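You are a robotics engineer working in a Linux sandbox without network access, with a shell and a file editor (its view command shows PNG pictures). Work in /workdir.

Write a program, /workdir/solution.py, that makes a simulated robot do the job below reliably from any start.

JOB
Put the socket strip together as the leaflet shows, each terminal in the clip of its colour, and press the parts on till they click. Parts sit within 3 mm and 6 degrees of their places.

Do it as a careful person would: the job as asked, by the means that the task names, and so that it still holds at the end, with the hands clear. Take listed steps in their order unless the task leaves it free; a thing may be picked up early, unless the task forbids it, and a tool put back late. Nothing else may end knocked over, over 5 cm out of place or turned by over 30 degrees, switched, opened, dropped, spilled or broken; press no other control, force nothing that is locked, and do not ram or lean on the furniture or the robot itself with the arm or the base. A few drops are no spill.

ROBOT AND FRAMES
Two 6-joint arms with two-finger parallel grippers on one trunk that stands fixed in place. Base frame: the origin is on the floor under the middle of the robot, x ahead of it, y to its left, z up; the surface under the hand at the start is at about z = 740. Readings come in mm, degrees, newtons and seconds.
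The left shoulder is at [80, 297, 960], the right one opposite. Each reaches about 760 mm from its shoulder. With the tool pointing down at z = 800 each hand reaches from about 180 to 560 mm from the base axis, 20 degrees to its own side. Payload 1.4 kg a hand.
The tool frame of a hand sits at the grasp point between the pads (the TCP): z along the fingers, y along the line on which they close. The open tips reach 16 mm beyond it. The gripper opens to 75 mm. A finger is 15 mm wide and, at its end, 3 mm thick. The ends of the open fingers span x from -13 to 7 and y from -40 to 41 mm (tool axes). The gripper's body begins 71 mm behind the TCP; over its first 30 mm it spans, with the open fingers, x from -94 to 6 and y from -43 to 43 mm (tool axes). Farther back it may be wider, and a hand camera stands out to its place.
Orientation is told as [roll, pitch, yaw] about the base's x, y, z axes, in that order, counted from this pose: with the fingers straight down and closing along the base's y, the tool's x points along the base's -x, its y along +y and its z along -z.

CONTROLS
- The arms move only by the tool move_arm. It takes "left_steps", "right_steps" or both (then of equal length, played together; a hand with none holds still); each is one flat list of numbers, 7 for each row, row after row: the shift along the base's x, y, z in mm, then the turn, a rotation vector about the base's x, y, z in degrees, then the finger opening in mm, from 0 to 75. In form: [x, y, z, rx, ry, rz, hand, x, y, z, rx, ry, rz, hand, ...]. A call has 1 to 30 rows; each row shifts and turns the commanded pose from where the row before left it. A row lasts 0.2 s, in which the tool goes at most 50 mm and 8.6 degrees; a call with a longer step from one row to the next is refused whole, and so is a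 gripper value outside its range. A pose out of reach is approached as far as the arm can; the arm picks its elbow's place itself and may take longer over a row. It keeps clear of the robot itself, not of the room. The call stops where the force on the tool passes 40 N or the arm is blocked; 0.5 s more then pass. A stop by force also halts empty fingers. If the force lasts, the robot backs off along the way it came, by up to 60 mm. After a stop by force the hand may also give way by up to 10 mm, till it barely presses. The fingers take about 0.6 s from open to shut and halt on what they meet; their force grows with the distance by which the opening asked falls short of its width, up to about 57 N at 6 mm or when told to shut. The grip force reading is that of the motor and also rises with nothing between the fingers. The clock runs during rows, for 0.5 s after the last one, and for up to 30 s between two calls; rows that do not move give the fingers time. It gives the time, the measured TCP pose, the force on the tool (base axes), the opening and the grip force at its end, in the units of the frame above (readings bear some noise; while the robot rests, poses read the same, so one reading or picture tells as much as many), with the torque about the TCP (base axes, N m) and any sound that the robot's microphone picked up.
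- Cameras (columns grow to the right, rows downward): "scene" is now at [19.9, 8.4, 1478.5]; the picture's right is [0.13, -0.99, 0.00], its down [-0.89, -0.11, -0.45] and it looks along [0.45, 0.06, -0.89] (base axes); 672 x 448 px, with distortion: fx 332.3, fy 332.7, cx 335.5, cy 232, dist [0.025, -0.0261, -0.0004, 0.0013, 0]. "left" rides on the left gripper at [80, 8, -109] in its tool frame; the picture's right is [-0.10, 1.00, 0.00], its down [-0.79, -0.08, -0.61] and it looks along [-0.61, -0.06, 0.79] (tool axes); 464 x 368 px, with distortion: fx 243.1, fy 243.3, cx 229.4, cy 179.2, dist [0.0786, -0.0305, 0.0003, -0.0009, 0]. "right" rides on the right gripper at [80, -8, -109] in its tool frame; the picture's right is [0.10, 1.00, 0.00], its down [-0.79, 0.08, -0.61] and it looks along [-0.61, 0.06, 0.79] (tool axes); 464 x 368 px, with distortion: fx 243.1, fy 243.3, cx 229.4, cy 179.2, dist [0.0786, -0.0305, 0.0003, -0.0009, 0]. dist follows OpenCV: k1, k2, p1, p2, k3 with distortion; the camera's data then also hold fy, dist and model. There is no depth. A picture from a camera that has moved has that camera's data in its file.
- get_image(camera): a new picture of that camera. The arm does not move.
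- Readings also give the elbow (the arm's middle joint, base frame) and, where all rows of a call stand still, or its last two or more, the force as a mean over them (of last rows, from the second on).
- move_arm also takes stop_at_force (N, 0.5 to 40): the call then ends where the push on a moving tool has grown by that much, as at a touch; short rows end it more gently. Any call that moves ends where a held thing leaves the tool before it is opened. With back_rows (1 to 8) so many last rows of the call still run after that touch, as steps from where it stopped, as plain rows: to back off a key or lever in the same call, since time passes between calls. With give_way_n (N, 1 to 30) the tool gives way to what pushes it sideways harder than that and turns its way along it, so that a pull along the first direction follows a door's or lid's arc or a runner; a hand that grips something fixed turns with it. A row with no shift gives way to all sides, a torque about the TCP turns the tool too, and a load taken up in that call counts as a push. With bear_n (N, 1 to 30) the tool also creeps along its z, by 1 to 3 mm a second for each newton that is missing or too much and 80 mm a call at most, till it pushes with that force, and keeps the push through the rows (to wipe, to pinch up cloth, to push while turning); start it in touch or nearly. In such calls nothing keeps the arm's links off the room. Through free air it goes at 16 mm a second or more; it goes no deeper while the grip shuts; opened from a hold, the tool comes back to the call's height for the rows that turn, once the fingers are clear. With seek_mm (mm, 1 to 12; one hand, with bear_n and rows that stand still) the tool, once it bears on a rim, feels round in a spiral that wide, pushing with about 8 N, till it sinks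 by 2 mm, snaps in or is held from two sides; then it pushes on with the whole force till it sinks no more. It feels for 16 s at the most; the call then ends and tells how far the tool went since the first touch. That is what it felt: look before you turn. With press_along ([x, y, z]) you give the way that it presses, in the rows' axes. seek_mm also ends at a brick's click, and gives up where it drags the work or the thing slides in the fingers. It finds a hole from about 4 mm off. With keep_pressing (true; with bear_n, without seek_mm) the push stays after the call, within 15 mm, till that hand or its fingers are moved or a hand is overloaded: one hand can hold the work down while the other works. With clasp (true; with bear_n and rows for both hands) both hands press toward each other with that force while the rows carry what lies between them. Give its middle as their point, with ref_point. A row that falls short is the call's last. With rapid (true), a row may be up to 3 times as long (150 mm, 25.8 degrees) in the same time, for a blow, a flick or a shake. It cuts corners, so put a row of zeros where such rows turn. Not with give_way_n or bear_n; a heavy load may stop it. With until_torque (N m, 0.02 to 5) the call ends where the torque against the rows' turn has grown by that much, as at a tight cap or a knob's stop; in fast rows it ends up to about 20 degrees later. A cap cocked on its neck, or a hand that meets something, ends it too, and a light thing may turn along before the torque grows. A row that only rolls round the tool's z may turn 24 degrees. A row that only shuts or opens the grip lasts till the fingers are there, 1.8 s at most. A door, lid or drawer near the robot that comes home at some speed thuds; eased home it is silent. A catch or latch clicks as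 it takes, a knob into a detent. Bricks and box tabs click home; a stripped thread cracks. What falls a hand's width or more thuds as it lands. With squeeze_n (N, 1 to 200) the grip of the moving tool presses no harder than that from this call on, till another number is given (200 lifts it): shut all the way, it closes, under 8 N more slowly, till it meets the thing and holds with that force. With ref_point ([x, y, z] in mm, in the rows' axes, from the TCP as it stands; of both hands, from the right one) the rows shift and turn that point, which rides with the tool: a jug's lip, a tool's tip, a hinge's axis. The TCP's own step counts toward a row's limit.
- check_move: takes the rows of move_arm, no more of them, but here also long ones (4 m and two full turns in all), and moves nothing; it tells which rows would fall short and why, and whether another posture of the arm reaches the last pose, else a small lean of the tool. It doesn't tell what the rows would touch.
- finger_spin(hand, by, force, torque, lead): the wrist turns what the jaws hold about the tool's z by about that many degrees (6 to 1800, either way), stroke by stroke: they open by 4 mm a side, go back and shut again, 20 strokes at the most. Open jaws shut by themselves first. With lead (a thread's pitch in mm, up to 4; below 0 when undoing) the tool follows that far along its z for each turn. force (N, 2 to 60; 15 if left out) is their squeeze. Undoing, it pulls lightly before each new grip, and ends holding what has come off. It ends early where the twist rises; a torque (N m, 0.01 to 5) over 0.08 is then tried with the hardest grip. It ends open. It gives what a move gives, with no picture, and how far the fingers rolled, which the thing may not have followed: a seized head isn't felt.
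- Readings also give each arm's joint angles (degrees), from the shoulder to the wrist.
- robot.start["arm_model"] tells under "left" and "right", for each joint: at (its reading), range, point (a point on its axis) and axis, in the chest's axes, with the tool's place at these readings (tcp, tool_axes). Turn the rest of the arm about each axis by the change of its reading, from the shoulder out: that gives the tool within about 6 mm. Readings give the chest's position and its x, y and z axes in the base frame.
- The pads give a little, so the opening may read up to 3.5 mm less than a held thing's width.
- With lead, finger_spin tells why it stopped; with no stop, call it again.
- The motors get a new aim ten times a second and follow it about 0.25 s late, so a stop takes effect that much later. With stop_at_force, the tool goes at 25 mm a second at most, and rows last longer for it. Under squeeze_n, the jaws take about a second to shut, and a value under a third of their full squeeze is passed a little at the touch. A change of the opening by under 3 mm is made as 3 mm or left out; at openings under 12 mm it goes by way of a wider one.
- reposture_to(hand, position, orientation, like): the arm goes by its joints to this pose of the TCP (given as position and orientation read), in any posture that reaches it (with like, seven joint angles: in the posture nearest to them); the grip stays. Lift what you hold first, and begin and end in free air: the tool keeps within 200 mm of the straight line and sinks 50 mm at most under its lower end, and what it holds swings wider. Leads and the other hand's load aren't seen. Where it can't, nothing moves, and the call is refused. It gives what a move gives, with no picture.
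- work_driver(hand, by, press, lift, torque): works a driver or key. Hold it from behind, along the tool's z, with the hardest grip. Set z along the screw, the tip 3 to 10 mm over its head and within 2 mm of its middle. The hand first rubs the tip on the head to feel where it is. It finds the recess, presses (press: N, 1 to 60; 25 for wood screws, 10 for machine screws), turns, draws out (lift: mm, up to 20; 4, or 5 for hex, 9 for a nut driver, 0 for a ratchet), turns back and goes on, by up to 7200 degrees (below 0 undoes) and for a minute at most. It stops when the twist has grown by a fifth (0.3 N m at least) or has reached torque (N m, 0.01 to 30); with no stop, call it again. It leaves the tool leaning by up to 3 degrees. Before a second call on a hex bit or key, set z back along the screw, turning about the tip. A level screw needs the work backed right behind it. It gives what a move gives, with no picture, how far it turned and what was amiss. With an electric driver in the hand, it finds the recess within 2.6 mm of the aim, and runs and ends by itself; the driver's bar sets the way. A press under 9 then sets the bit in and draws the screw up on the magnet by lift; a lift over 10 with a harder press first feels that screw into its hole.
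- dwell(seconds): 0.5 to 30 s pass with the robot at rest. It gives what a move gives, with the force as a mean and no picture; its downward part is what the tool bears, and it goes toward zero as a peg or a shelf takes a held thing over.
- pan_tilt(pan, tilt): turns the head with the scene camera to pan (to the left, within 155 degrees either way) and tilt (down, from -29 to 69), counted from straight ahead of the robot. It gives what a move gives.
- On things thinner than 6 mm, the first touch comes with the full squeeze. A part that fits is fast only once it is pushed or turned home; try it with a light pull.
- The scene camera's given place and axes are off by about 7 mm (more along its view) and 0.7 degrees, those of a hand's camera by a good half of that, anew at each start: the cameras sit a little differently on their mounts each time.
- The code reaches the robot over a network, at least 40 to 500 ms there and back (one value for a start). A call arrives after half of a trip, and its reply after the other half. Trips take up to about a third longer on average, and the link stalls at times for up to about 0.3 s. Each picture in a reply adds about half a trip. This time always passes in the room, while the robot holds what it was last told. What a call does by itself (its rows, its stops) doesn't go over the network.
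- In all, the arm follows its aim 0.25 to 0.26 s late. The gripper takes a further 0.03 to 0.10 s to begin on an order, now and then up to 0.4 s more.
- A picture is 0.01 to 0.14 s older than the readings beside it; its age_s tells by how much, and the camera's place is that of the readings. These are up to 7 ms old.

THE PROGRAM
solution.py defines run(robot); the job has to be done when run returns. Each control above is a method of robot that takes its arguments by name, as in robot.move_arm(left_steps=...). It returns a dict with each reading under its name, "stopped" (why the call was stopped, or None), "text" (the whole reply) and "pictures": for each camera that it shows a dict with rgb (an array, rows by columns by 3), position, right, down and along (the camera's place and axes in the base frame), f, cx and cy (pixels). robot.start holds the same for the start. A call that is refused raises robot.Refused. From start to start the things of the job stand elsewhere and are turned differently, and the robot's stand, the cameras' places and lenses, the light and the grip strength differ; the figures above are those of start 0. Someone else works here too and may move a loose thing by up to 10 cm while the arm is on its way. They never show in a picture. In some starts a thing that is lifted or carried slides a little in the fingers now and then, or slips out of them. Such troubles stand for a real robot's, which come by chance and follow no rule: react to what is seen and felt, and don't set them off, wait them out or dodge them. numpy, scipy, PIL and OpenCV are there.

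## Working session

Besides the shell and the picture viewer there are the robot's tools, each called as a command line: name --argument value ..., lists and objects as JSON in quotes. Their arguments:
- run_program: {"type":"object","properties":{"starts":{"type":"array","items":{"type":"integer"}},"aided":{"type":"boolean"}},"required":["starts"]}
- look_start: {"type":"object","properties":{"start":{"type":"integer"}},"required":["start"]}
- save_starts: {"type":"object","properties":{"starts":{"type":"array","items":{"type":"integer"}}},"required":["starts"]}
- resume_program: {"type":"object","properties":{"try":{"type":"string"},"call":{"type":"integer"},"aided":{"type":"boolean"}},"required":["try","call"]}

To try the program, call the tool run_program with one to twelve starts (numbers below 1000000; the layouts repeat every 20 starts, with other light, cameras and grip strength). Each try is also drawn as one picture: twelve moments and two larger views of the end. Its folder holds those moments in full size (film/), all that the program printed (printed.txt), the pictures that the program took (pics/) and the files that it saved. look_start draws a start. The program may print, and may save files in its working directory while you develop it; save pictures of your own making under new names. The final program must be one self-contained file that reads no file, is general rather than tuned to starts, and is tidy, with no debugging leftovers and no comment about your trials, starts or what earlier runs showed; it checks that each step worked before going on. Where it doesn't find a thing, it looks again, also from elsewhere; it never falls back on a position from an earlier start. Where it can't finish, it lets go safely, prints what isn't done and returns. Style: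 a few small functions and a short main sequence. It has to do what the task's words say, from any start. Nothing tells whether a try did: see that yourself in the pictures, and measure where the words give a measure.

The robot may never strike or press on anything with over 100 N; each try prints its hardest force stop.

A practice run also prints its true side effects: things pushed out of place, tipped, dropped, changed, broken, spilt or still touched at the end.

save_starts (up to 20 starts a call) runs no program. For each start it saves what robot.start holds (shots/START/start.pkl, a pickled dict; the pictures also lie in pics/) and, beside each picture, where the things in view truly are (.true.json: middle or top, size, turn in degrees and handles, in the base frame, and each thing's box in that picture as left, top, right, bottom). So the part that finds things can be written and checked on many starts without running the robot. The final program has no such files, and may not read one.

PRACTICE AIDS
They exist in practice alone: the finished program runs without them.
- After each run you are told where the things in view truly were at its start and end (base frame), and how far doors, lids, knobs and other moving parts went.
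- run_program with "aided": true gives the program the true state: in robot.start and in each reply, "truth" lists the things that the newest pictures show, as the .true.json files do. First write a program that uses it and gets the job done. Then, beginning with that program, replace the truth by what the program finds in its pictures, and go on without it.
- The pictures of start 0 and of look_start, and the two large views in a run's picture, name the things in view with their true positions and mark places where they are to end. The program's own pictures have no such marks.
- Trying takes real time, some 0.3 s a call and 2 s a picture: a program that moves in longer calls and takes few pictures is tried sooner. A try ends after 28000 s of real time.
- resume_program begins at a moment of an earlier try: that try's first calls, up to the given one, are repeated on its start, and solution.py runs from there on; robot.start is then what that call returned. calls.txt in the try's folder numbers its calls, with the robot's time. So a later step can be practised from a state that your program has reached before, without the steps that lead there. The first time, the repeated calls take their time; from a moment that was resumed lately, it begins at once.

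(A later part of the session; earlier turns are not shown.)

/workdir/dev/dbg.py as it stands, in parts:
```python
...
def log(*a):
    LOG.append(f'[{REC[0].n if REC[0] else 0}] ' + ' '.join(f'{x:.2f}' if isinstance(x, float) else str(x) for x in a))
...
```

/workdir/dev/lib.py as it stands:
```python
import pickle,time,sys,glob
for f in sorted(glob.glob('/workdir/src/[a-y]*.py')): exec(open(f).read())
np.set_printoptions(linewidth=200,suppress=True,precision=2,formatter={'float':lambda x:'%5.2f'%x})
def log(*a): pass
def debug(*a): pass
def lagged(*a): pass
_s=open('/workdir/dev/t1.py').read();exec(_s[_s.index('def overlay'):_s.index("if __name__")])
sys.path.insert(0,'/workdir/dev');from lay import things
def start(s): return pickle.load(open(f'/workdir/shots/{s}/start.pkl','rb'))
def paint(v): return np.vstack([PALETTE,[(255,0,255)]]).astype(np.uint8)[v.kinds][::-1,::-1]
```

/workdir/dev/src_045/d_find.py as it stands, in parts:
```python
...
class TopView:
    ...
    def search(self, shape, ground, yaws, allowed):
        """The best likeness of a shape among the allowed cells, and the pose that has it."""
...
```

```bash
cd /workdir && cat src/g_work.py src/h_main.py
```

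```text
# ---------------------------------------------------------------- taking, putting and inserting

# How a part is landed in one try after another: the ways that it slides, and how far it is pressed.
LANDINGS = list(zip([(1, 1), (1, 1), (1, -1), (1, 1), (-1, 1)] * 3, [1.5, 0.5, 1, 2] * 4))

# The stages of a landing: shift along and across the strip, height, slant along and across, and rows to get there.
SCOOP = np.array([(-4, -4, 17, 1, 1, 0), (-4, -4, 8, 1, 1, 0), (-4, -4, 0, 1, 1, 3), (5, -4, 0, 1, 1, 5),
                  (2, 5, 0, 1, 1, 5), (3, 5, -2, 0, 0, 11), (0.5, 0.5, -5.5, 0, 0, 3)])
STRADDLE = np.array([(-3, -3, 17, 1, 0, 0), (-3, -3, 9, 1, 0, 0), (-3, -3, 3, 1, 0, 3), (5, -3, 3, 1, 0, 5),
                     (0, -3, 0.5, 0, 1, 10), (0, 6, 0, 0, 1, 5), (0, 5, -3, 0, 0, 8), (0, 0.5, -5.5, 0, 0, 3)])


def grasps(kind, crosswise=False):
    """The tool's poses in a thing's frame, each with the width between the pads.

    A crosswise grasp serves only to move the thing; it takes a frame by a crossbar.
    """
    turn = kind.turn + 90 * crosswise
    bars = (-27, 27) if crosswise and kind.bar else (0,)
    width = kind.bar if crosswise and kind.bar else kind.shape.size[1 - turn // 90 % 2]
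    ways = itertools.product((15, 25, 35) if crosswise else (15, 20, 25), bars, (0, 180))
    for lean, x, half in [(40, -8, 0)] if kind is TOPPLED and not crosswise else ways:
        yield hand_pose(flat(x, 0, kind.hold, turn + half), lean) @ flat(z=-10), width


def stretch(arm, goal):
    """How awkward it is for the arm to work at a pose; infinite where it is too far."""
    joints, reached = arm.solve(at_height(goal, max(goal[2, 3], TRAVEL)), margin=7)
    if not reached or (goal @ arm.mount)[0, 3] < CHEST:
        return np.inf
    return (max(0, 2 * BENT - joints[2]) + abs(angles_of(goal)[1])) / 10


def reaches(arm, kind, place):
    return any(stretch(arm, place @ grasp) < np.inf for grasp, _ in grasps(kind))


def carry(arm, place, clearance):
    """Carries the held thing to above a place, its underside so high over the table."""
    arm.travel(at_height(place, TABLE_TOP + clearance) @ inv(arm.in_hand))


def close_on(arm, thing, width):
    arm.grip(0)
    log('closed', arm.width(), width)
    if not width - 4 < arm.width() < width + 2:
        arm.grip(width + 8)
        raise Mishap('the grasp missed')
    arm.held = thing


def pick(arm, thing, grasp, width):
    arm.opening = min(width + 24, WIDE)
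    arm.travel(at_height(thing.pose @ grasp, TRAVEL))
    sight(arm, thing)
    arm.opening = min(width + 15, WIDE)
    arm.go(raised(thing.pose @ grasp, 24), 12)
    watch(arm, thing, 2, 2)
    for _ in range(6):
        arm.go(thing.pose @ grasp, 6)
        if thing.kind is not TOPPLED:    # seen from so low, it merges with its shadow
            watch(arm, thing, 1.5, 1.5, hidden=0.3)
        error = step(arm.pose(), thing.pose @ grasp)
        log('grasp err', error)
        if norm(error[:2]) < 2.8 and abs(error[2]) < 1.2:
            break
    close_on(arm, thing, width)
    seen = inv(arm.pose()) @ thing.pose
    arm.in_hand = pose([0, 0, 0, 0, turn_of(seen @ grasp)[1], 0]) @ inv(grasp)
    arm.in_hand[[0, 2], 3] = seen[[0, 2], 3]


def release(arm):
    arm.held = None
    arm.grip(arm.width() + 6)
    arm.go(raised(arm.pose(), 25), 8)


def put(arm, place, clearance):
    """Sets the held thing down."""
    carry(arm, place, clearance)
    arm.go(raised(place, 12) @ inv(arm.in_hand), 12)
    arm.go(raised(place, -2) @ inv(arm.in_hand), 3, touch=True)
    arm.held.pose, arm.held.askew = place, False
    release(arm)


def miss(arm, strip, seat):
    """How far the held part is from its seat, in the strip's axes."""
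    return step(seat, inv(strip.pose) @ arm.pose() @ arm.in_hand)


def land(arm, strip, seat, flips, depth):
    """Brings the held part down aslant, so that one corner dips in, slides it to the walls and rights it."""
    kind = arm.held.kind
    way = np.sign(seat[:2, 3] - apply(inv(strip.pose), arm.pivots[0])[:2]) * flips
    if kind is ROCKER:
        way[0] = -np.sign(seat[0, 3])

    def tool_at(stage):
        tilt = (stage[3:5] * way * kind.tilt)[::-1] * [-1, 1]
        shift = pose([*(stage[:2] * way), kind.lead_in + stage[2] - depth, *tilt, 0])
        return strip.pose @ flat(*seat[:3, 3]) @ shift @ flat(yaw=yaw_of(seat)) @ inv(arm.in_hand)

    stages = STRADDLE if kind is GROMMET else SCOOP
    arm.go(tool_at(stages[0]), 8)
    watch(arm, strip, 4, 1.5, 0.4)
    before = strip.pose  # dev
    arm.go(tool_at(stages[1]), 3)
    log('STAGE', miss(arm, strip, seat)[:5] * [*way, 1, -way[1], way[0]] - [0, 0, kind.lead_in, 0, 0])
    for start, end in zip(stages[1:], stages[2:]):
        arm.follow([tool_at(stage) for stage in np.linspace(start, end, int(end[5]) + 1)[1:]], touch=True)
        log('STAGE', miss(arm, strip, seat)[:5] * [*way, 1, -way[1], way[0]] - [0, 0, kind.lead_in, 0, 0])
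    look(arm, strip, 3, 1.5)
    log('LAND', kind.name, (f'{flips[0] < 0:d}{flips[1] < 0:d}d{depth}', *way.astype(int).tolist(), round(float(norm(step(before, strip.pose)[:2])), 1)), miss(arm, strip, seat), arm.reply[arm.side + '_wrist_force'])
    return miss(arm, strip, seat)[2] < kind.lead_in - 1.8


def press_top(arm, strip, seat):
    """Lets go of a part that is all but home and presses on its top; takes it again unless it clicks."""
    part, holding, width = arm.held, arm.pose(), arm.width()
    release(arm)
    tips = holding @ flat(-6, 0, -15)
    tips[:3, 3] += apply(strip.pose @ seat, [0, 0, part.kind.hold]) - holding[:3, 3]
    arm.opening = width - 7
    arm.go(raised(tips, 16), 5)
    arm.follow([raised(tips, height) for height in range(12, -5, -4)], touch=True)
    arm.press(max(part.kind.push, 20))
    log('TOP', arm.clicked)
    arm.go(raised(holding, 25), 8)
    if not arm.clicked:
        arm.grip(width + 8)
        arm.go(holding, 5)
        close_on(arm, part, width)


def push_home(arm, strip, seat):
    """Pushes the held part down, and tells whether it went home."""
    kind, start = arm.held.kind, arm.pose()
    arm.follow([raised(start, -z) for z in np.arange(3, max(miss(arm, strip, seat)[2], 1) + 3, 3)], touch=True)
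    log('DOWN', miss(arm, strip, seat), arm.reply[arm.side + '_wrist_force'])
    arm.press(kind.push)
    look(arm, strip, 2, 1, 0.5)
    log('HOME', miss(arm, strip, seat))
    nearly = miss(arm, strip, seat)[2] < min(3.5, kind.lead_in - 1.8)
    if nearly and not arm.clicked and kind is not GROMMET:
        press_top(arm, strip, seat)
    return nearly if kind is GROMMET else arm.clicked


def insert(arm, strip, seat, clearance):
    """Puts the held part on its seat; each time it lands on the rim, it is aimed better."""
    kind, arm.clicked = arm.held.kind, False
    carry(arm, strip.pose @ seat, clearance)
    watch(arm, strip, 8, 4, 0.7)
    for flips, depth in LANDINGS:
        if land(arm, strip, seat, flips, depth) and push_home(arm, strip, seat):
            break
        arm.go(raised(arm.pose(), max(kind.lead_in + 9 - miss(arm, strip, seat)[2], 1)), 6, touch=True)
    else:
        raise Mishap('it does not go in')
    if arm.held:
        release(arm)
    arm.go(at_height(arm.pose(), max(TRAVEL, arm.pose()[2, 3])), 15)
    seated = look(arm, strip, 3, 1.5, 0.5, seated=Thing(kind, flat(*seat[:3, 3])))[1]
    log('SEATED', seated)
    if not arm.clicked and seated < 0.4:
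        raise Mishap('it did not stay in its place')


# ---------------------------------------------------------------- the job

class Bench:
    """What the robot knows of the bench, and which arm does what."""

    def __init__(self, robot):
        self.robot, self.arms = robot, [Arm(robot, side) for side in ('left', 'right')]
        self.strip = Thing(HOUSING)
        self.loose = [Thing(kind) for kind in LEAFLET for _ in kind.seats]
        self.view = self.trays = self.gap = None
        self.outdated = True

    def survey(self, pan):
        """Finds the trays, the housing and the loose parts with the scene camera."""
        self.clear()
        self.robot.pan_tilt(pan=pan, tilt=60)
        picture = Picture(self.robot.get_image(camera='scene')['pictures']['scene'])
        view = self.view = TopView(picture, picture.pose, (450, 60), (300, 700))
        trays = view.trays()
        if len(trays) < 2:
            raise Mishap('the trays are not in sight')
        self.trays = trays[0] | trays[1]
        self.gap = span(self.trays) & ~self.trays
        zones = [(trays[0], TRAY), (trays[1], TRAY), (grown(self.gap | self.trays, 40) & ~self.trays, TABLE)]
        open_cells = view.shown & (view.points[..., 0] < FAR)
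        for thing in [self.strip] + self.loose[::-1]:
            first, last = (-180, 180) if thing is self.strip else (-135, -45) if thing.kind is SOCKET else (-180, 0)
            yaws = range(first, last, 6 if thing.shape.size[0] > 100 else 15)
            finds = [view.search(thing.shape, ground, yaws, zone & open_cells)
                     for zone, ground in zones[2 * (thing is self.strip):]]
            likeness, place = max(finds, key=lambda find: find[0])
            log('survey', thing.kind.name, likeness, *([place[:3, 3], yaw_of(place)] if place is not None else []))
            if likeness > 0.45:
                thing.pose = place
                thing.askew &= not self.trays[view.under(thing, 8)].all()
                open_cells &= ~view.under(thing, 12)
            if thing.askew:
                thing.pose = fallen(picture, thing)
                log('fallen', thing.pose[:3, 3], yaw_of(thing.pose), turn_of(inv(flat(yaw=yaw_of(thing.pose))) @ thing.pose))
        if self.strip.pose is None:
            raise Mishap('the housing is not in sight')

    def found(self, kind=None):
        return [part for part in self.loose if part.pose is not None and kind in (None, part.kind)]

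    def clearance(self):
        return max(self.strip.shape.size[2], 38) + 22

    def use(self, arm):
        for other in self.arms:
            if other is not arm:
                other.park()
        if not arm.calibrated:
            calibrate(arm, [part for part in self.found() if part.kind.bar] + [self.strip])

    def spots(self, thing):
        """Flat, free places for a thing whose length lies along the base's y."""
        blocked = ~grown(self.trays | self.gap, 5 if thing is self.strip else 28)
        blocked |= grown(self.trays, 6) & grown(~self.trays, 10)
        for other in self.found() + [self.strip]:
            blocked |= self.view.under(other, 4) & (other is not thing)
        free = ~grown(blocked, thing.shape.size[1] / 2 + 22, thing.shape.size[0] / 2 + 12)
        free &= ~self.trays | (thing is not self.strip)
        points = np.where(self.trays[..., None], self.view.points + [0, 0, TRAY_FLOOR - TABLE_TOP], self.view.points)
        return [flat(*point, -90) for point in points[::3, ::3][free[::3, ::3]]]

    def plan(self, kind, start, ends, crosswise=(False,)):
        """The easiest way for one arm to take a thing from its place to one of the ends, or None."""
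        def cost(arm, tool):
            camera = (inv(self.strip.pose) @ tool @ arm.mount)[:3, 3]
            return np.inf if (abs(camera) < self.strip.shape.size * [0.5, 0.5, 1] + 20).all() else stretch(arm, tool)

        plans = []
        for arm, across in itertools.product(self.arms, crosswise):
            for grasp, width in grasps(kind, across):
                taking = cost(arm, start @ grasp) + across
                if taking < np.inf and width < WIDE - 8:
                    plans += [(taking + cost(arm, end @ grasp) + abs(turn_of(end @ inv(start))[2]) // 120 * 3,
                               arm, grasp, width, end) for end in ends]
        return min((plan for plan in plans if plan[0] < np.inf), key=lambda plan: plan[0], default=None)

    def insertion(self, kind, start, seat):
        return self.plan(kind, start, [self.strip.pose @ seat @ flat(yaw=half) for half in (0, 180)])

    def move(self, thing, spots, suits=lambda spot: True, crosswise=None):
        """Moves a thing to the first of the spots that suits and is in reach, and tells whether it did."""
        for spot in spots[:300:3] + spots[300::15]:
            ends = [spot] if thing.kind in (HOUSING, TOPPLED) else [spot, spot @ flat(yaw=180)]
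            plan = suits(spot) and self.plan(thing.kind, thing.pose, ends, crosswise or {True, thing.askew})
            if plan:
                _, arm, grasp, width, end = plan
                log('=== move', thing.kind.name, arm.side, plan[0], thing.pose[:2, 3], end[:2, 3], angles_of(thing.pose @ grasp))
                self.use(arm)
                pick(arm, thing, grasp, width)
                put(arm, end, self.clearance())
                return True
        return False

    def farthest(self, place, arms):
        return max(norm(place[:2, 3] - arm.pivots[0, :2]) for arm in arms)

    def handy(self, place):
        """Whether the housing could still be taken if the work pushed it a little away from this place."""
        return any(reaches(arm, HOUSING, flat(30) @ place) for arm in self.arms)

    def bring_housing(self):
        """Moves the housing nearer where that lets the arms put on the parts of their own trays."""
        def served(place):
            kinds = {part.kind for part in self.loose}
            left, right = ({kind for kind in kinds if all(reaches(arm, kind, place @ seat) for seat in kind.seats)}
                           for arm in self.arms)
            direct = sum(part.kind in (left if part.pose[1, 3] > place[1, 3] else right) for part in self.found())
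            return 20 * (left | right == kinds) + 20 * self.handy(place) + direct

        self.use(min(self.arms, key=lambda arm: self.farthest(self.strip.pose, [arm])))
        now = served(self.strip.pose)
        half = flat(yaw=180 * (yaw_of(self.strip.pose) > 0))
        spots = [spot @ half for spot in self.spots(self.strip) if spot[0, 3] > CHEST + 130]
        spots.sort(key=lambda spot: self.farthest(spot, self.arms))
        log('served', now, served(spots[0]) if spots else None)
        self.move(self.strip, spots[:4], lambda spot: served(spot) > now)

    def relay(self, part, seat):
        """Moves a part to where the arm that reaches its seat can take it, or else nearer to that arm."""
        giver, other = sorted(self.arms, key=lambda arm: self.farthest(part.pose, [arm]))
        taker = next((arm for arm in (giver, other) if reaches(arm, part.kind, self.strip.pose @ seat)), None)
        if taker is None:
            raise Mishap('no arm reaches its place')
        spots = sorted(self.spots(part), key=lambda spot: max(self.farthest(spot, [giver, taker]), 380)
                       + 0.1 * norm(step(spot, part.pose)[:2]))
        if not self.move(part, spots, lambda spot: self.insertion(part.kind, spot, seat)):
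            self.move(part, spots, lambda spot: self.farthest(spot, [taker]) < self.farthest(part.pose, [taker]) - 15)

    def stand_up(self, part):
        """Sets a toppled grommet on its foot; where no hand can get behind it, it is first turned round."""
        def roomy(spot):
            return all(norm(step(spot @ flat(90), other.pose)[:2]) > 65 + other.shape.size.max() / 2
                       for other in self.found() + [self.strip] if other.shape.size[2] > 20)

        spots = sorted(self.spots(part), key=lambda spot: norm(step(spot, part.pose)[:2]))
        if not any(reaches(arm, TOPPLED, part.pose) for arm in self.arms):
            self.move(part, [spot @ flat(yaw=120) for spot in spots], crosswise=[True])
        spots = filter(roomy, (spot @ flat(yaw=turn) for spot in spots for turn in (210, 30)))
        if self.move(part, [spot @ STANDING for spot in spots], crosswise=[False]):
            part.become(GROMMET, part.pose @ inv(STANDING))

    def fit(self, kind, seat):
        """Puts a part of a kind on its seat."""
        def plans():
            return [(plan, part) for part in self.found(kind) if (plan := self.insertion(kind, part.pose, seat))]

        for part in self.found(TOPPLED):
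            self.stand_up(part)
        if not self.found(kind):
            raise Mishap('it is not in sight')
        if self.found(kind)[0].askew:
            self.relay(self.found(kind)[0], seat)
        if not (plans() and self.handy(self.strip.pose)):
            self.bring_housing()
        for _ in range(3):
            if not plans():
                self.relay(min(self.found(kind), key=lambda part: norm(step(part.pose, self.strip.pose)[:2])), seat)
        if not plans():
            raise Mishap('no arm can bring it to its place')
        (cost, arm, grasp, width, end), part = min(plans(), key=lambda item: item[0][0])
        log('=== fit', kind.name, arm.side, cost, angles_of(part.pose @ grasp), angles_of(end @ grasp))
        seat = inv(self.strip.pose) @ end
        self.use(arm)
        pick(arm, part, grasp, width)
        insert(arm, self.strip, seat, self.clearance())
        self.loose.remove(part)
        self.strip.add(kind, seat)

    def clear(self):
        """Puts back what a hand still holds, and takes both hands away."""
        for arm in self.arms:
            if arm.held:
                put(arm, arm.held.pose, self.clearance())
            arm.park()

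    def attempt(self, name, action, *arguments):
        """Does a step, and after a mishap looks at the bench anew and does it again."""
        for pan in (5, 5, 5, 20, -10) * 2:
            try:
                if self.outdated:
                    self.survey(pan)
                self.outdated = False
                action(*arguments)
                return True
            except (Mishap, self.robot.Refused) as mishap:
                self.outdated = not isinstance(mishap, Turned)
                print(f'{name}: {mishap}')
                log('MISHAP', name, mishap)
        return False


def run(robot):
    bench = Bench(robot)
    steps = [('housing', bench.bring_housing)]
    steps += [(kind.name, bench.fit, kind, seat) for kind in LEAFLET for seat in kind.seats]
    while steps and bench.attempt(*steps[0]):
        steps.pop(0)
    for _ in range(3):
        with suppress(Mishap, robot.Refused):
            bench.clear()
    print('not done: ' + ', '.join(name for name, *_ in steps) if steps else 'the socket strip is together')
```

```bash
cd /workdir && awk '/^\[161\] === fit grommet/,/^\[200\]/' runs/045_start203/log.txt | cut -c1-200; cat src/f_look.py
```

```text
[161] === fit grommet left 4.22 [ -0. -15.  -0.] [  0.   -15.     0.35]
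[163]    fit 74 grommet [ 0.11 -0.01 -0.14 -0.02 -0.02 -0.02 -2.23 -4.33 -0.    0.    0.    1.74] score [0.87] [61.]
[163]    fit 75 grommet [-0.11 -0.01 -0.01  0.    0.   -0.06 -0.03  2.32 -0.   -0.    0.    1.14] score [0.4] [61.]
[163]    fit 76 grommet [ 0.08 -0.    0.04  0.01 -0.   -0.02 -1.82  0.67  0.    0.   -0.    3.9 ] score [0.29] [76.]
[163]    fit 77 grommet [ 0.13 -0.02  0.03  0.02 -0.01 -0.09 -1.46  2.15 -0.    0.   -0.   11.38] score [0.88] [63.]
[163]    fit 78 grommet [ 0.04 -0.03  0.05  0.03  0.01  0.16 -1.1   2.45 -0.    0.    0.   -7.7 ] score [0.86] [60.]
[163]    fit 79 grommet [-0.1  -0.03  0.07  0.03  0.03  0.1   2.48  1.96 -0.   -0.   -0.   -8.29] score [0.43] [65.]
[163]    fit 80 grommet [ 0.06 -0.    0.07  0.02  0.01  0.17  1.    2.8   0.    0.    0.   -8.77] score [0.3] [71.]
[163]    fit 81 grommet [ 0.03 -0.02 -0.01  0.01 -0.    0.02 -0.57  0.44 -0.    0.    0.    0.51] score [0.87] [61.]
[165]    fit 82 grommet [ 0.04  0.02 -0.03 -0.03 -0.02  0.01 -0.2  -0.19  0.   -0.    0.    0.03] score [0.92] [70.]
[167]    fit 83 grommet [-0.03  0.05 -0.02 -0.03 -0.02 -0.04  0.14 -0.15  0.   -0.    0.    0.18] score [0.79] [64.]
[167] grasp err [ 1.14 -0.39  0.33 -0.16 -0.25  0.16]
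[168] closed 11.20 12.0
[171]    fit 84 housing [ 0.02  0.22  0.21 -0.63 -0.14  0.34  1.77  3.39  0.   -0.    0.    0.98 -0.35  0.02 -0.11 -0.   -0.07 -0.01] score [0.73 0.83] [319.  38.]
[173]    fit 85 housing [-0.23  0.14  0.09 -0.19  0.01 -0.11  0.43 -1.95  0.   -0.    0.   -0.22 -0.02  0.01  0.01 -0.01 -0.   -0.  ] score [0.76 0.82] [315.  38.]
[174] STAGE [ -5.78  -3.48   5.41   0.06 -11.56]
[175] STAGE [ -5.15  -3.81   1.15   0.05 -11.75]
[176] STAGE [  0.2   -2.64   0.95  -0.1  -11.56]
[177] STAGE [ 1.16 -1.41  0.3   9.64 -0.53]
[178] STAGE [ 2.25  5.83  0.46  9.41 -0.67]
[179] STAGE [-2.15  4.27 -6.82  0.28  0.56]
[180] STAGE [ -2.35  -0.63 -10.6    0.37   0.46]
[181]    fit 86 housing [ 0.02 -0.21  0.56 -0.14  0.01 -0.06  6.51  4.85  0.   -0.    0.    2.88  0.03  0.02  0.02 -0.    0.01 -0.  ] score [0.77 0.69] [250.  20.]
[181] LAND grommet ('00d1.5', 1, 1, 8.1) [-10.79 -10.95  10.65  -0.48   0.66  -2.89] [5.7, -5.6, -1.1]
[182] DOWN [-12.51 -13.23   0.16  -0.81   1.    -2.97] [-0.1, 1.1, 2.8]
[183] BEAR 10 [-0.2, 0.2, 9.2] False
[186]    fit 87 housing [-0.11 -0.09  0.01 -0.09 -0.02  0.06  0.64 -0.22 -0.   -0.    0.   -0.17  0.07  0.01  0.05 -0.    0.02 -0.  ] score [0.75 0.68] [190.   6.]
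[186] HOME [-16.87 -14.48  -9.15  -1.32   1.59  -2.66]
[190]    fit 88 housing [-0.07  0.    0.12 -0.01  0.09  0.06  3.29  0.06  0.   -0.   -0.    0.01  0.01  0.02  0.07 -0.   -0.01 -0.03] score [0.77 0.45] [473.  48.]
[190] SEATED 0.45
[190] checkpoint 5
[194] mount 1.00 [  79.41    1.66 -113.21]
[194]    fit 89 cover [ 0.2  -0.    0.05  0.88  0.5  -0.69  1.55 -3.12 -0.    0.    0.   -1.76] score [0.98] [405.]
[196] mount 0.95 [  79.41    1.48 -112.97]
[196]    fit 90 cover [-0.12 -0.04  0.14  0.01  0.14  0.07 -0.5   0.16  0.    0.    0.   -0.25] score [0.97] [226.]
[198] mount 1.00 [  79.37    1.77 -113.16]
[198]    fit 91 housing [ 0.1  -0.46  1.15 -0.99  0.53 -0.36  2.31 -0.61  0.   -0.    0.    0.36] score [0.79] [567.]
[200] mount 0.96 [  79.41    1.75 -113.03]
# ---------------------------------------------------------------- looking with a hand's camera

def hand_picture(arm):
    picture = arm.picture()
    mask_gripper(picture, arm.mount, arm.width())
    return picture


def compare(arm, picture, thing, place, shift, turn, slide=0.2, seated=None):
    """Fits the arm's errors, a thing near a place and the held part to a picture.

    Shift, turn and slide say how unsure the last two are. The scores tell how well the thing fits,
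    and how well the held part does, or else a part that is seated on the thing.
    """
    lift = shift if thing.askew else 0.001
    shapes, spread = [thing.shape], [shift, shift, lift, lift / 2, lift / 2, turn]
    if arm.held or seated:
        shapes.append((arm.held or seated).shape)
        spread += [slide, 0.3, slide, 0.3, slide, 0.3]

    def poses_at(x):
        seen = inv(arm.pose(x[:6]) @ arm.mount) @ place @ pose(x[6:12])
        if arm.held:
            return [seen, inv(arm.mount) @ pose(x[12:]) @ arm.in_hand]
        return [seen, seen @ seated.pose @ pose(x[12:])] if seated else [seen]

    cov = np.diag([0] * 6 + spread) ** 2.0
    cov[:6, :6] = arm.bias_cov + np.diag(0.08 + 0.01 * abs(arm.links - arm.seen_at)) ** 2
    x, cov, found, expected = fit_shapes(picture, shapes, poses_at, cov, thing.ground())
    expected *= 0.75 if thing.askew else 1    # some of it may be hidden
    debug(picture, shapes, poses_at(x), thing.ground(), thing.kind.name, x, found / (expected + 3), expected)
    return x, cov, found / (expected + 3)


def look(arm, thing, shift, turn, slide=0.2, picture=None, seated=None):
    """Corrects the poses of the arm, of a thing and of the held part from a picture, and gives the scores."""
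    picture = picture or hand_picture(arm)
    x, cov, scores = compare(arm, picture, thing, thing.pose, shift, turn, slide, seated)
    moved = [((10, 4, slide), 0.1)] * int(scores[0] < 0.7)
    slid = [((shift, turn, 4), 0.25)] * int(bool(arm.held) and slide > 0.3 and scores[1] < 0.45)
    for doubts, margin in moved + slid:
        wider = compare(arm, picture, thing, thing.pose, *doubts, seated)
        if wider[2].sum() > scores.sum() + margin:
            log('WIDER', doubts, scores, wider[2])
            x, cov, scores = wider
    if scores[0] > FITS:
        arm.bias, arm.bias_cov, arm.seen_at = arm.bias + x[:6], cov[:6, :6], arm.links
        thing.pose = thing.pose @ pose(x[6:12])
    if arm.held and scores[1] > FITS:
        arm.in_hand = pose(x[12:]) @ arm.in_hand
    return scores


def watch(arm, thing, *doubts, picture=None, hidden=0):
    """Looks at a thing, of which some share may be hidden, and makes sure that it is still there."""
    if look(arm, thing, *doubts, picture=picture)[0] <= FITS * (1 - hidden):
        raise Mishap(f'the {thing.kind.name} is not where it was')


def locate(arm, picture, thing):
    """Searches round a thing's supposed place, takes the pose that fits best, and gives its score."""
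    guesses = thing.guesses(8, 8, 12, 3, 4, 2) if thing.askew else []
    if thing.shape.size[0] < 100:
        view = TopView(picture, arm.pose() @ arm.mount, thing.pose[:2, 3], np.full(2, thing.shape.size.max() / 2 + 70))
        turns = np.arange(-40, 50, 10) if thing.kind is SOCKET else np.arange(-90, 90, 10)
        guesses = [view.search(thing.shape, thing.ground(), yaw_of(thing.pose) + some, view.under(thing, 25))[1]
                   for some in turns.reshape(-1, 3)]
    fits = [(compare(arm, picture, thing, at, 5, 5), at) for at in [thing.pose] + guesses if at is not None]
    (x, _, scores), at = max(fits, key=lambda fit: fit[0][2][0])
    thing.pose = at @ pose(x[6:12])
    return scores[0]


def sight(arm, thing):
    """Finds a part below the hand, where its place is known only roughly."""
    def brightness(marks, place):
        return sample(picture.rgb, picture.project(apply(inv(arm.pose() @ arm.mount) @ place, marks))).mean((1, 2))

    picture, kind, yaw = hand_picture(arm), thing.kind, yaw_of(thing.pose)
    score = locate(arm, picture, thing)
    if kind in (GROMMET, TOPPLED) and score < 0.75:
        other = Thing(GROMMET if kind is TOPPLED else TOPPLED, thing.pose)
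        if locate(arm, picture, other) > max(score + 0.1, 0.6):
            thing.become(other.kind, other.pose)
    watch(arm, thing, 5, 5, picture=picture)
    if thing.kind is SOCKET:
        thing.pose = min((thing.pose, thing.pose @ flat(yaw=90)), key=lambda place: brightness(PIN_HOLES, place).sum())
    if thing.kind is TOPPLED and (inv(thing.pose) @ arm.pose() @ arm.mount)[0, 3] < -100:
        lower, upper, *middle = brightness(GROOVE, thing.pose)
        log('groove', min(middle) / np.sqrt(lower * upper))
        thing.pose = thing.pose @ flat(yaw=180 * (min(middle) < 0.75 * np.sqrt(lower * upper)))
    if thing.kind is not kind or abs(wrap(yaw_of(thing.pose) - yaw)) > 45:
        raise Turned(f'the {thing.kind.name} lies at another angle')


def calibrate(arm, things):
    """Learns the errors of the arm's readings and of its camera's place from views of the long things."""
    offsets, best, arm.origin, arm.opening = [], FITS, np.eye(4), WIDE
    for thing in things:
        copy, seen = Thing(thing.kind, thing.pose), False
        copy.shape = thing.shape
        for crosswise in (True, False):
            views = [at_height(copy.pose @ grasp, TRAVEL + 20) for grasp, _ in grasps(thing.kind, crosswise)]
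            view = next((view for view in views if stretch(arm, view) < np.inf), None)
            if view is None:
                continue
            arm.travel(view)
            picture = arm.picture()
            mount, score = fit_mount(picture, arm.mount, arm.width())
            log('mount', score, mount[:3, 3])
            if score > best:
                arm.mount, best = mount, score
            mask_gripper(picture, arm.mount, arm.width())
            seen |= look(arm, copy, *((3, 1) if seen else (12, 4)), picture=picture)[0] > FITS
        offsets += [thing.pose[:2, 3] - copy.pose[:2, 3]] * int(seen)
    if not offsets:
        raise Mishap(f'the {arm.side} hand sees nothing that it knows')
    arm.origin, arm.calibrated = flat(*np.mean(offsets, 0)), True
    log('calibrated', arm.side, arm.bias, offsets)
```

```bash
cd /workdir && python dev/gt.py 045_start203 grommet 160 192 | cut -c1-220; cat dev/gt.py dev/fv.py dev/lt.py
```

```text
160 311.2 [382.5, 100.9, 847.3] [-2.4, -16.7, -0.6] 17.0 5   [([390.0, 106.0, 766.0], -89.0, 0), ([482.0, 281.0, 756.0], -88.0, 0)]
161 pic 
162 315.6 [486.4, 280.0, 845.8] [-1.9, -17.1, -1.0] 36.2 9   
163 pic 
164 319.4 [480.8, 281.6, 796.2] [-2.0, -17.3, 0.4] 27.2 8   
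165 pic 
166 322.0 [479.4, 283.1, 772.3] [-1.5, -16.9, 0.4] 27.2 6   
167 pic 
168 324.5 [479.8, 283.2, 772.1] [-1.5, -17.0, 0.5] 11.2 5   [([390.0, 106.0, 766.0], -89.0, 0), ([482.0, 281.0, 756.0], -88.0, 2)]
169 326.9 [480.6, 283.5, 829.6] [-1.5, -16.9, 0.6] 11.2 7   [([390.0, 106.0, 766.0], -89.0, 0), ([483.0, 281.0, 812.0], -88.0, 1)]
170 330.6 [380.8, -91.1, 826.8] [-2.2, -14.7, -1.6] 11.2 14   [([390.0, 106.0, 766.0], -89.0, 0), ([387.0, -84.0, 808.0], -90.0, 1)]
171 pic 
172 333.2 [388.0, -76.2, 822.3] [-14.2, -14.8, 2.7] 11.2 5   [([390.0, 106.0, 766.0], -89.0, 0), ([394.0, -71.0, 801.0], -89.0, 11)]
173 pic 
174 336.3 [379.4, -80.8, 814.2] [-14.4, -14.7, 1.9] 11.2 7   [([390.0, 106.0, 766.0], -89.0, 0), ([388.0, -74.0, 794.0], -89.0, 11)]
175 338.3 [379.1, -81.4, 809.9] [-14.6, -14.7, 2.0] 11.2 6   [([390.0, 106.0, 766.0], -89.0, 0), ([388.0, -75.0, 789.0], -89.0, 11)]
176 340.7 [380.3, -86.1, 809.5] [-14.2, -14.9, 2.0] 11.2 8   [([389.0, 102.0, 766.0], -89.0, 0), ([388.0, -80.0, 789.0], -89.0, 11)]
177 344.2 [387.4, -89.1, 808.6] [-3.4, -5.1, -0.9] 11.2 13   [([389.0, 98.0, 766.0], -88.0, 0), ([391.0, -83.0, 789.0], -89.0, 10)]
178 346.5 [394.4, -88.8, 808.0] [-3.3, -5.4, -1.1] 11.2 7   [([390.0, 98.0, 766.0], -86.0, 0), ([397.0, -82.0, 788.0], -90.0, 10)]
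179 349.6 [386.6, -89.1, 800.6] [-1.8, -14.4, -0.9] 11.2 11   [([390.0, 98.0, 766.0], -86.0, 0), ([394.0, -80.0, 779.0], -89.0, 1)]
180 351.7 [381.6, -89.8, 797.2] [-2.1, -14.2, -0.9] 11.2 6   [([390.0, 98.0, 766.0], -86.0, 0), ([390.0, -80.0, 776.0], -89.0, 1)]
181 pic [([390.0, 98.0, 766.0], -86.0, 0), ([389.0, -80.0, 776.0], -89.0, 1)]
182 354.7 [379.2, -88.2, 786.2] [-1.7, -13.8, -1.1] 11.2 7   [([390.0, 97.0, 766.0], -86.0, 0), ([388.0, -78.0, 767.0], -89.0, 2)]
183 356.7 [376.1, -83.8, 773.6] [-0.7, -13.0, -1.4] 11.2 5   [([390.0, 97.0, 766.0], -87.0, 0), ([385.0, -74.0, 756.0], -89.0, 3)]
184 357.9 [376.1, -83.8, 773.6] [-0.7, -13.0, -1.4] 11.2 2   
185 359.7 [376.9, -84.2, 776.0] [-0.8, -13.2, -1.3] 11.2 5   
186 pic 
187 362.6 [376.9, -83.7, 775.8] [-0.8, -13.2, -1.3] 17.0 5   [([389.0, 94.0, 766.0], -87.0, 0), ([384.0, -76.0, 756.0], -91.0, 2)]
188 364.8 [373.9, -79.9, 797.7] [-0.2, -12.7, -1.4] 17.0 7   [([389.0, 94.0, 766.0], -87.0, 0), ([384.0, -74.0, 756.0], -90.0, 0)]
189 366.8 [372.7, -77.9, 849.4] [-0.2, -12.8, -1.5] 17.0 6   
190 pic 
191 369.2 [372.7, -78.0, 849.8] [-0.3, -12.8, -1.5] 17.0 3   
192 374.1 [246.5, 478.8, 954.5] [-0.6, -2.7, -2.2] 17.0 20   
# gt.py run name from to : hand and true poses of things
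import pickle,sys
c=pickle.load(open(f'/workdir/runs/{sys.argv[1]}/calls.pkl','rb'));last=None;side=sys.argv[5] if len(sys.argv)>5 else 'left'
for n,name,kw,o in c:
    if int(sys.argv[3])<=n<=int(sys.argv[4]):
        t=[(x['centre'],x['yaw'],x['tilt']) for x in o.get('truth',[]) if sys.argv[2] in x['name']]
        if name!='get_image': print(n,o['time'],o.get(side+'_position'),o.get(side+'_orientation'),o.get(side+'_gripper_width'),len(kw.get(side+'_steps',[]))//7,o.get('heard') or '',o['stopped'] or '',t if t!=last else '')
        else: print(n,'pic',t if t!=last else '')
        last=t
# fv.py run scale idx... : found (green) / missed (red) edge points at the stored poses
import sys
a=sys.argv[1:];exec(open('/workdir/dev/lib.py').read())
F=pickle.load(open(glob.glob(f'/workdir/runs/{a[0]}*')[0]+'/fits.pkl','rb'));sc=float(a[1]);ims=[]
for k in a[2:]:
    k,_,only=k.partition(':')
    n,name,d,mask,boxes,poses,g=F[int(k)];p=Picture(d);p.mask=mask;S=[Shape(b) for b in boxes]
    idx,nr,ch,w=shape_edges(p,S,poses,g);uv=p.project(np.vstack([apply(T,s.points) for s,T in zip(S,poses)]))[idx]
    off,cl=find_edges(p,uv,nr,ch,1.5);im=cv2.resize(np.ascontiguousarray(d['rgb']),None,fx=sc,fy=sc,interpolation=cv2.INTER_CUBIC)
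    im=np.clip(im*(110/np.median(im))**0.7,0,255).astype(np.uint8)
    for (u,v),c,o,q in zip(uv,ch,off,cl):
        if c.any(): cv2.circle(im,(int(round((u+.5)*sc-.5)),int(round((v+.5)*sc-.5))),1,(255,0,0) if q<=.2 else (255,255,0) if abs(o)>.8 else (0,255,0),-1)
    if only: uv=uv[idx>=len(S[0].points)]
    lo=np.maximum((uv.min(0)-12)*sc,0).astype(int);hi=((uv.max(0)+12)*sc).astype(int);ims.append(im[lo[1]:hi[1],lo[0]:hi[0]][::-1,::-1]);print(k,'grain',p.grain)
tile(ims,'/workdir/pics/m0.png',1500)
# lt.py run kind from to : landings, believed and true
import sys,re,pickle,numpy as np
r,k,a,b=sys.argv[1],sys.argv[2],int(sys.argv[3]),int(sys.argv[4])
c={n:o for n,nm,kw,o in pickle.load(open(f'/workdir/runs/{r}/calls.pkl','rb'))}
st=[]
for l in open(f'/workdir/runs/{r}/log.txt'):
    m=re.match(r'\[(\d+)\] (LAND|STAGE|HOME|TOP|!!)',l)
    if not m or not a<=int(m[1])<=b: continue
    v=re.search(r'\[([-\d. e]+)\]',l[m.end():])
    if m[2]=='STAGE': st.append(np.array(v[1].split(),float)[:3]); continue
    if m[2]!='LAND': print(l.strip()[:80]); continue
    T=c[int(m[1])].get('truth',[]);h=[t for t in T if 'housing' in t['name']];p=[t for t in T if k in t['name'] and t['centre'][2]>780]
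    tr=''
    if h and p:
        h=h[0];p=max(p,key=lambda t:t['centre'][2]);d=np.array(p['centre'])-h['centre'];y=np.radians(h['yaw'])
        tr=np.round([d[0]*np.cos(y)+d[1]*np.sin(y),-d[0]*np.sin(y)+d[1]*np.cos(y),p['centre'][2]],1).tolist()+[(p['yaw']-h['yaw']+90)%180-90,p['tilt']]
    print(m[1],re.search(r"\(.*?\)",l)[0].replace("'",''),*[' '.join(f'{x:.1f}' for x in s)+' |' for s in st[1:-1]],'=>',' '.join(f'{float(x):.1f}' for x in v[1].split()),tr);st=[]
```

```bash
cd /workdir && cat > dev/st.py <<'E'
import sys,re,glob,numpy as np,collections
R=collections.defaultdict(list)
for run in sys.argv[1:]:
  for d in sorted(glob.glob(f'/workdir/runs/{run}_*')):
    try: L=open(d+'/log.txt').read().splitlines()
    except: continue
    land=home=None
    for l in L:
        m=re.match(r'\[(\d+)\] (LAND|HOME|SEATED)',l)
        if not m: continue
        if m[2]=='SEATED':
            R[kind].append((d[-13:],int(m[1]),land,home,float(l.split()[-1])));continue
        v=np.array(re.search(r'\[([-\d. e]+)\]',l[m.end():])[1].split(),float)
        if m[2]=='LAND': land=v;kind=re.match(r'.*?LAND (.*?) \(',l)[1].split()[-1]
        else: home=v
for k,v in R.items():
    la=np.array([np.hypot(*x[2][:2]) for x in v]);ho=np.array([np.hypot(*x[3][:2]) for x in v]);hz=np.array([x[3][2] for x in v]);s=np.array([x[4] for x in v])
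    print(k,len(v),'land',np.sort(la)[-6:].round(1),'home',np.sort(ho)[-6:].round(1),'z',np.sort(hz)[:3],np.sort(hz)[-3:],'seated',np.sort(s)[:8])
for x in R['grommet']:
    if x[4]<0.7 or np.hypot(*x[3][:2])>4: print(x[0],x[1],x[2][:3],x[3][:3],x[4])
E
python dev/st.py 038 039 040 041 045
```

```text
terminal 156 land [2.  2.2 2.3 2.3 3.  3.6] home [1.9 2.  2.3 2.4 3.  4.3] z [-2.31 -2.01 -1.68] [0.69 0.7  0.77] seated [0.69 0.74 0.75 0.75 0.78 0.79 0.82 0.82]
grommet 96 land [ 2.7  2.8  2.9  3.   3.  15.4] home [ 2.2  2.2  2.4  2.6  2.7 22.2] z [-9.15 -0.46 -0.45] [1.96 1.98 2.35] seated [0.45 0.51 0.59 0.6  0.63 0.66 0.68 0.69]
carrier 47 land [2.1 2.3 2.5 2.6 2.7 2.8] home [1.3 1.6 1.9 2.2 2.3 2.4] z [-1.25 -1.15 -1.04] [1.33 1.49 1.69] seated [0.61 0.69 0.69 0.69 0.71 0.72 0.75 0.76]
socket 94 land [1.1 1.2 1.4 1.6 4.9 7. ] home [1.4 3.2 5.8 5.9 6.1 7.6] z [-1.83 -1.2  -0.83] [1.06 1.29 1.69] seated [0.83 0.87 0.88 0.9  0.92 0.93 0.93 0.93]
switch 46 land [1.1 1.4 1.4 1.4 1.6 2.1] home [0.9 0.9 1.  1.1 1.3 1.3] z [-0.65 -0.58 -0.4 ] [1.15 1.89 2.2 ] seated [0.64 0.67 0.68 0.68 0.68 0.69 0.69 0.7 ]
rocker 92 land [1.2 1.3 1.3 1.4 1.5 1.6] home [1.4 1.4 1.4 1.5 1.6 3.4] z [-1.85 -1.69 -1.17] [2.46 3.17 5.22] seated [0.53 0.54 0.55 0.6  0.6  0.61 0.61 0.62]
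cover 45 land [3.4 3.4 4.3 4.7 5.  5.1] home [3.5 3.5 3.5 3.6 4.3 6.4] z [-5.02 -4.9  -3.94] [0.23 0.34 0.37] seated [0.9  0.9  0.92 0.93 0.93 0.93 0.94 0.94]
/039_start108 208 [ 0.32 -1.2  16.7 ] [ 0.15 -1.86  1.49] 0.68
/039_start109 191 [-0.35 -0.92 14.06] [ 0.34 -0.47  0.19] 0.51
/039_start111 155 [-0.08 -1.29 13.41] [ 0.54 -0.22  0.17] 0.69
/040_start151 176 [ 0.41 -1.53 14.97] [ 0.38 -1.42  0.65] 0.59
/041_start208 194 [ 0.41 -1.09 18.95] [-0.07 -1.7   1.63] 0.6
/041_start210 177 [ 0.42 -1.6  14.81] [ 0.51 -1.18  0.73] 0.69
/041_start231 229 [-0.14  0.61 16.06] [-0.46  0.27 -0.31] 0.66
/045_start203 190 [-10.79 -10.95  10.65] [-16.87 -14.48  -9.15] 0.45
/045_start207 173 [ 1.000e-02 -1.720e+00  1.344e+01] [ 0.52 -1.17  0.8 ] 0.63
```

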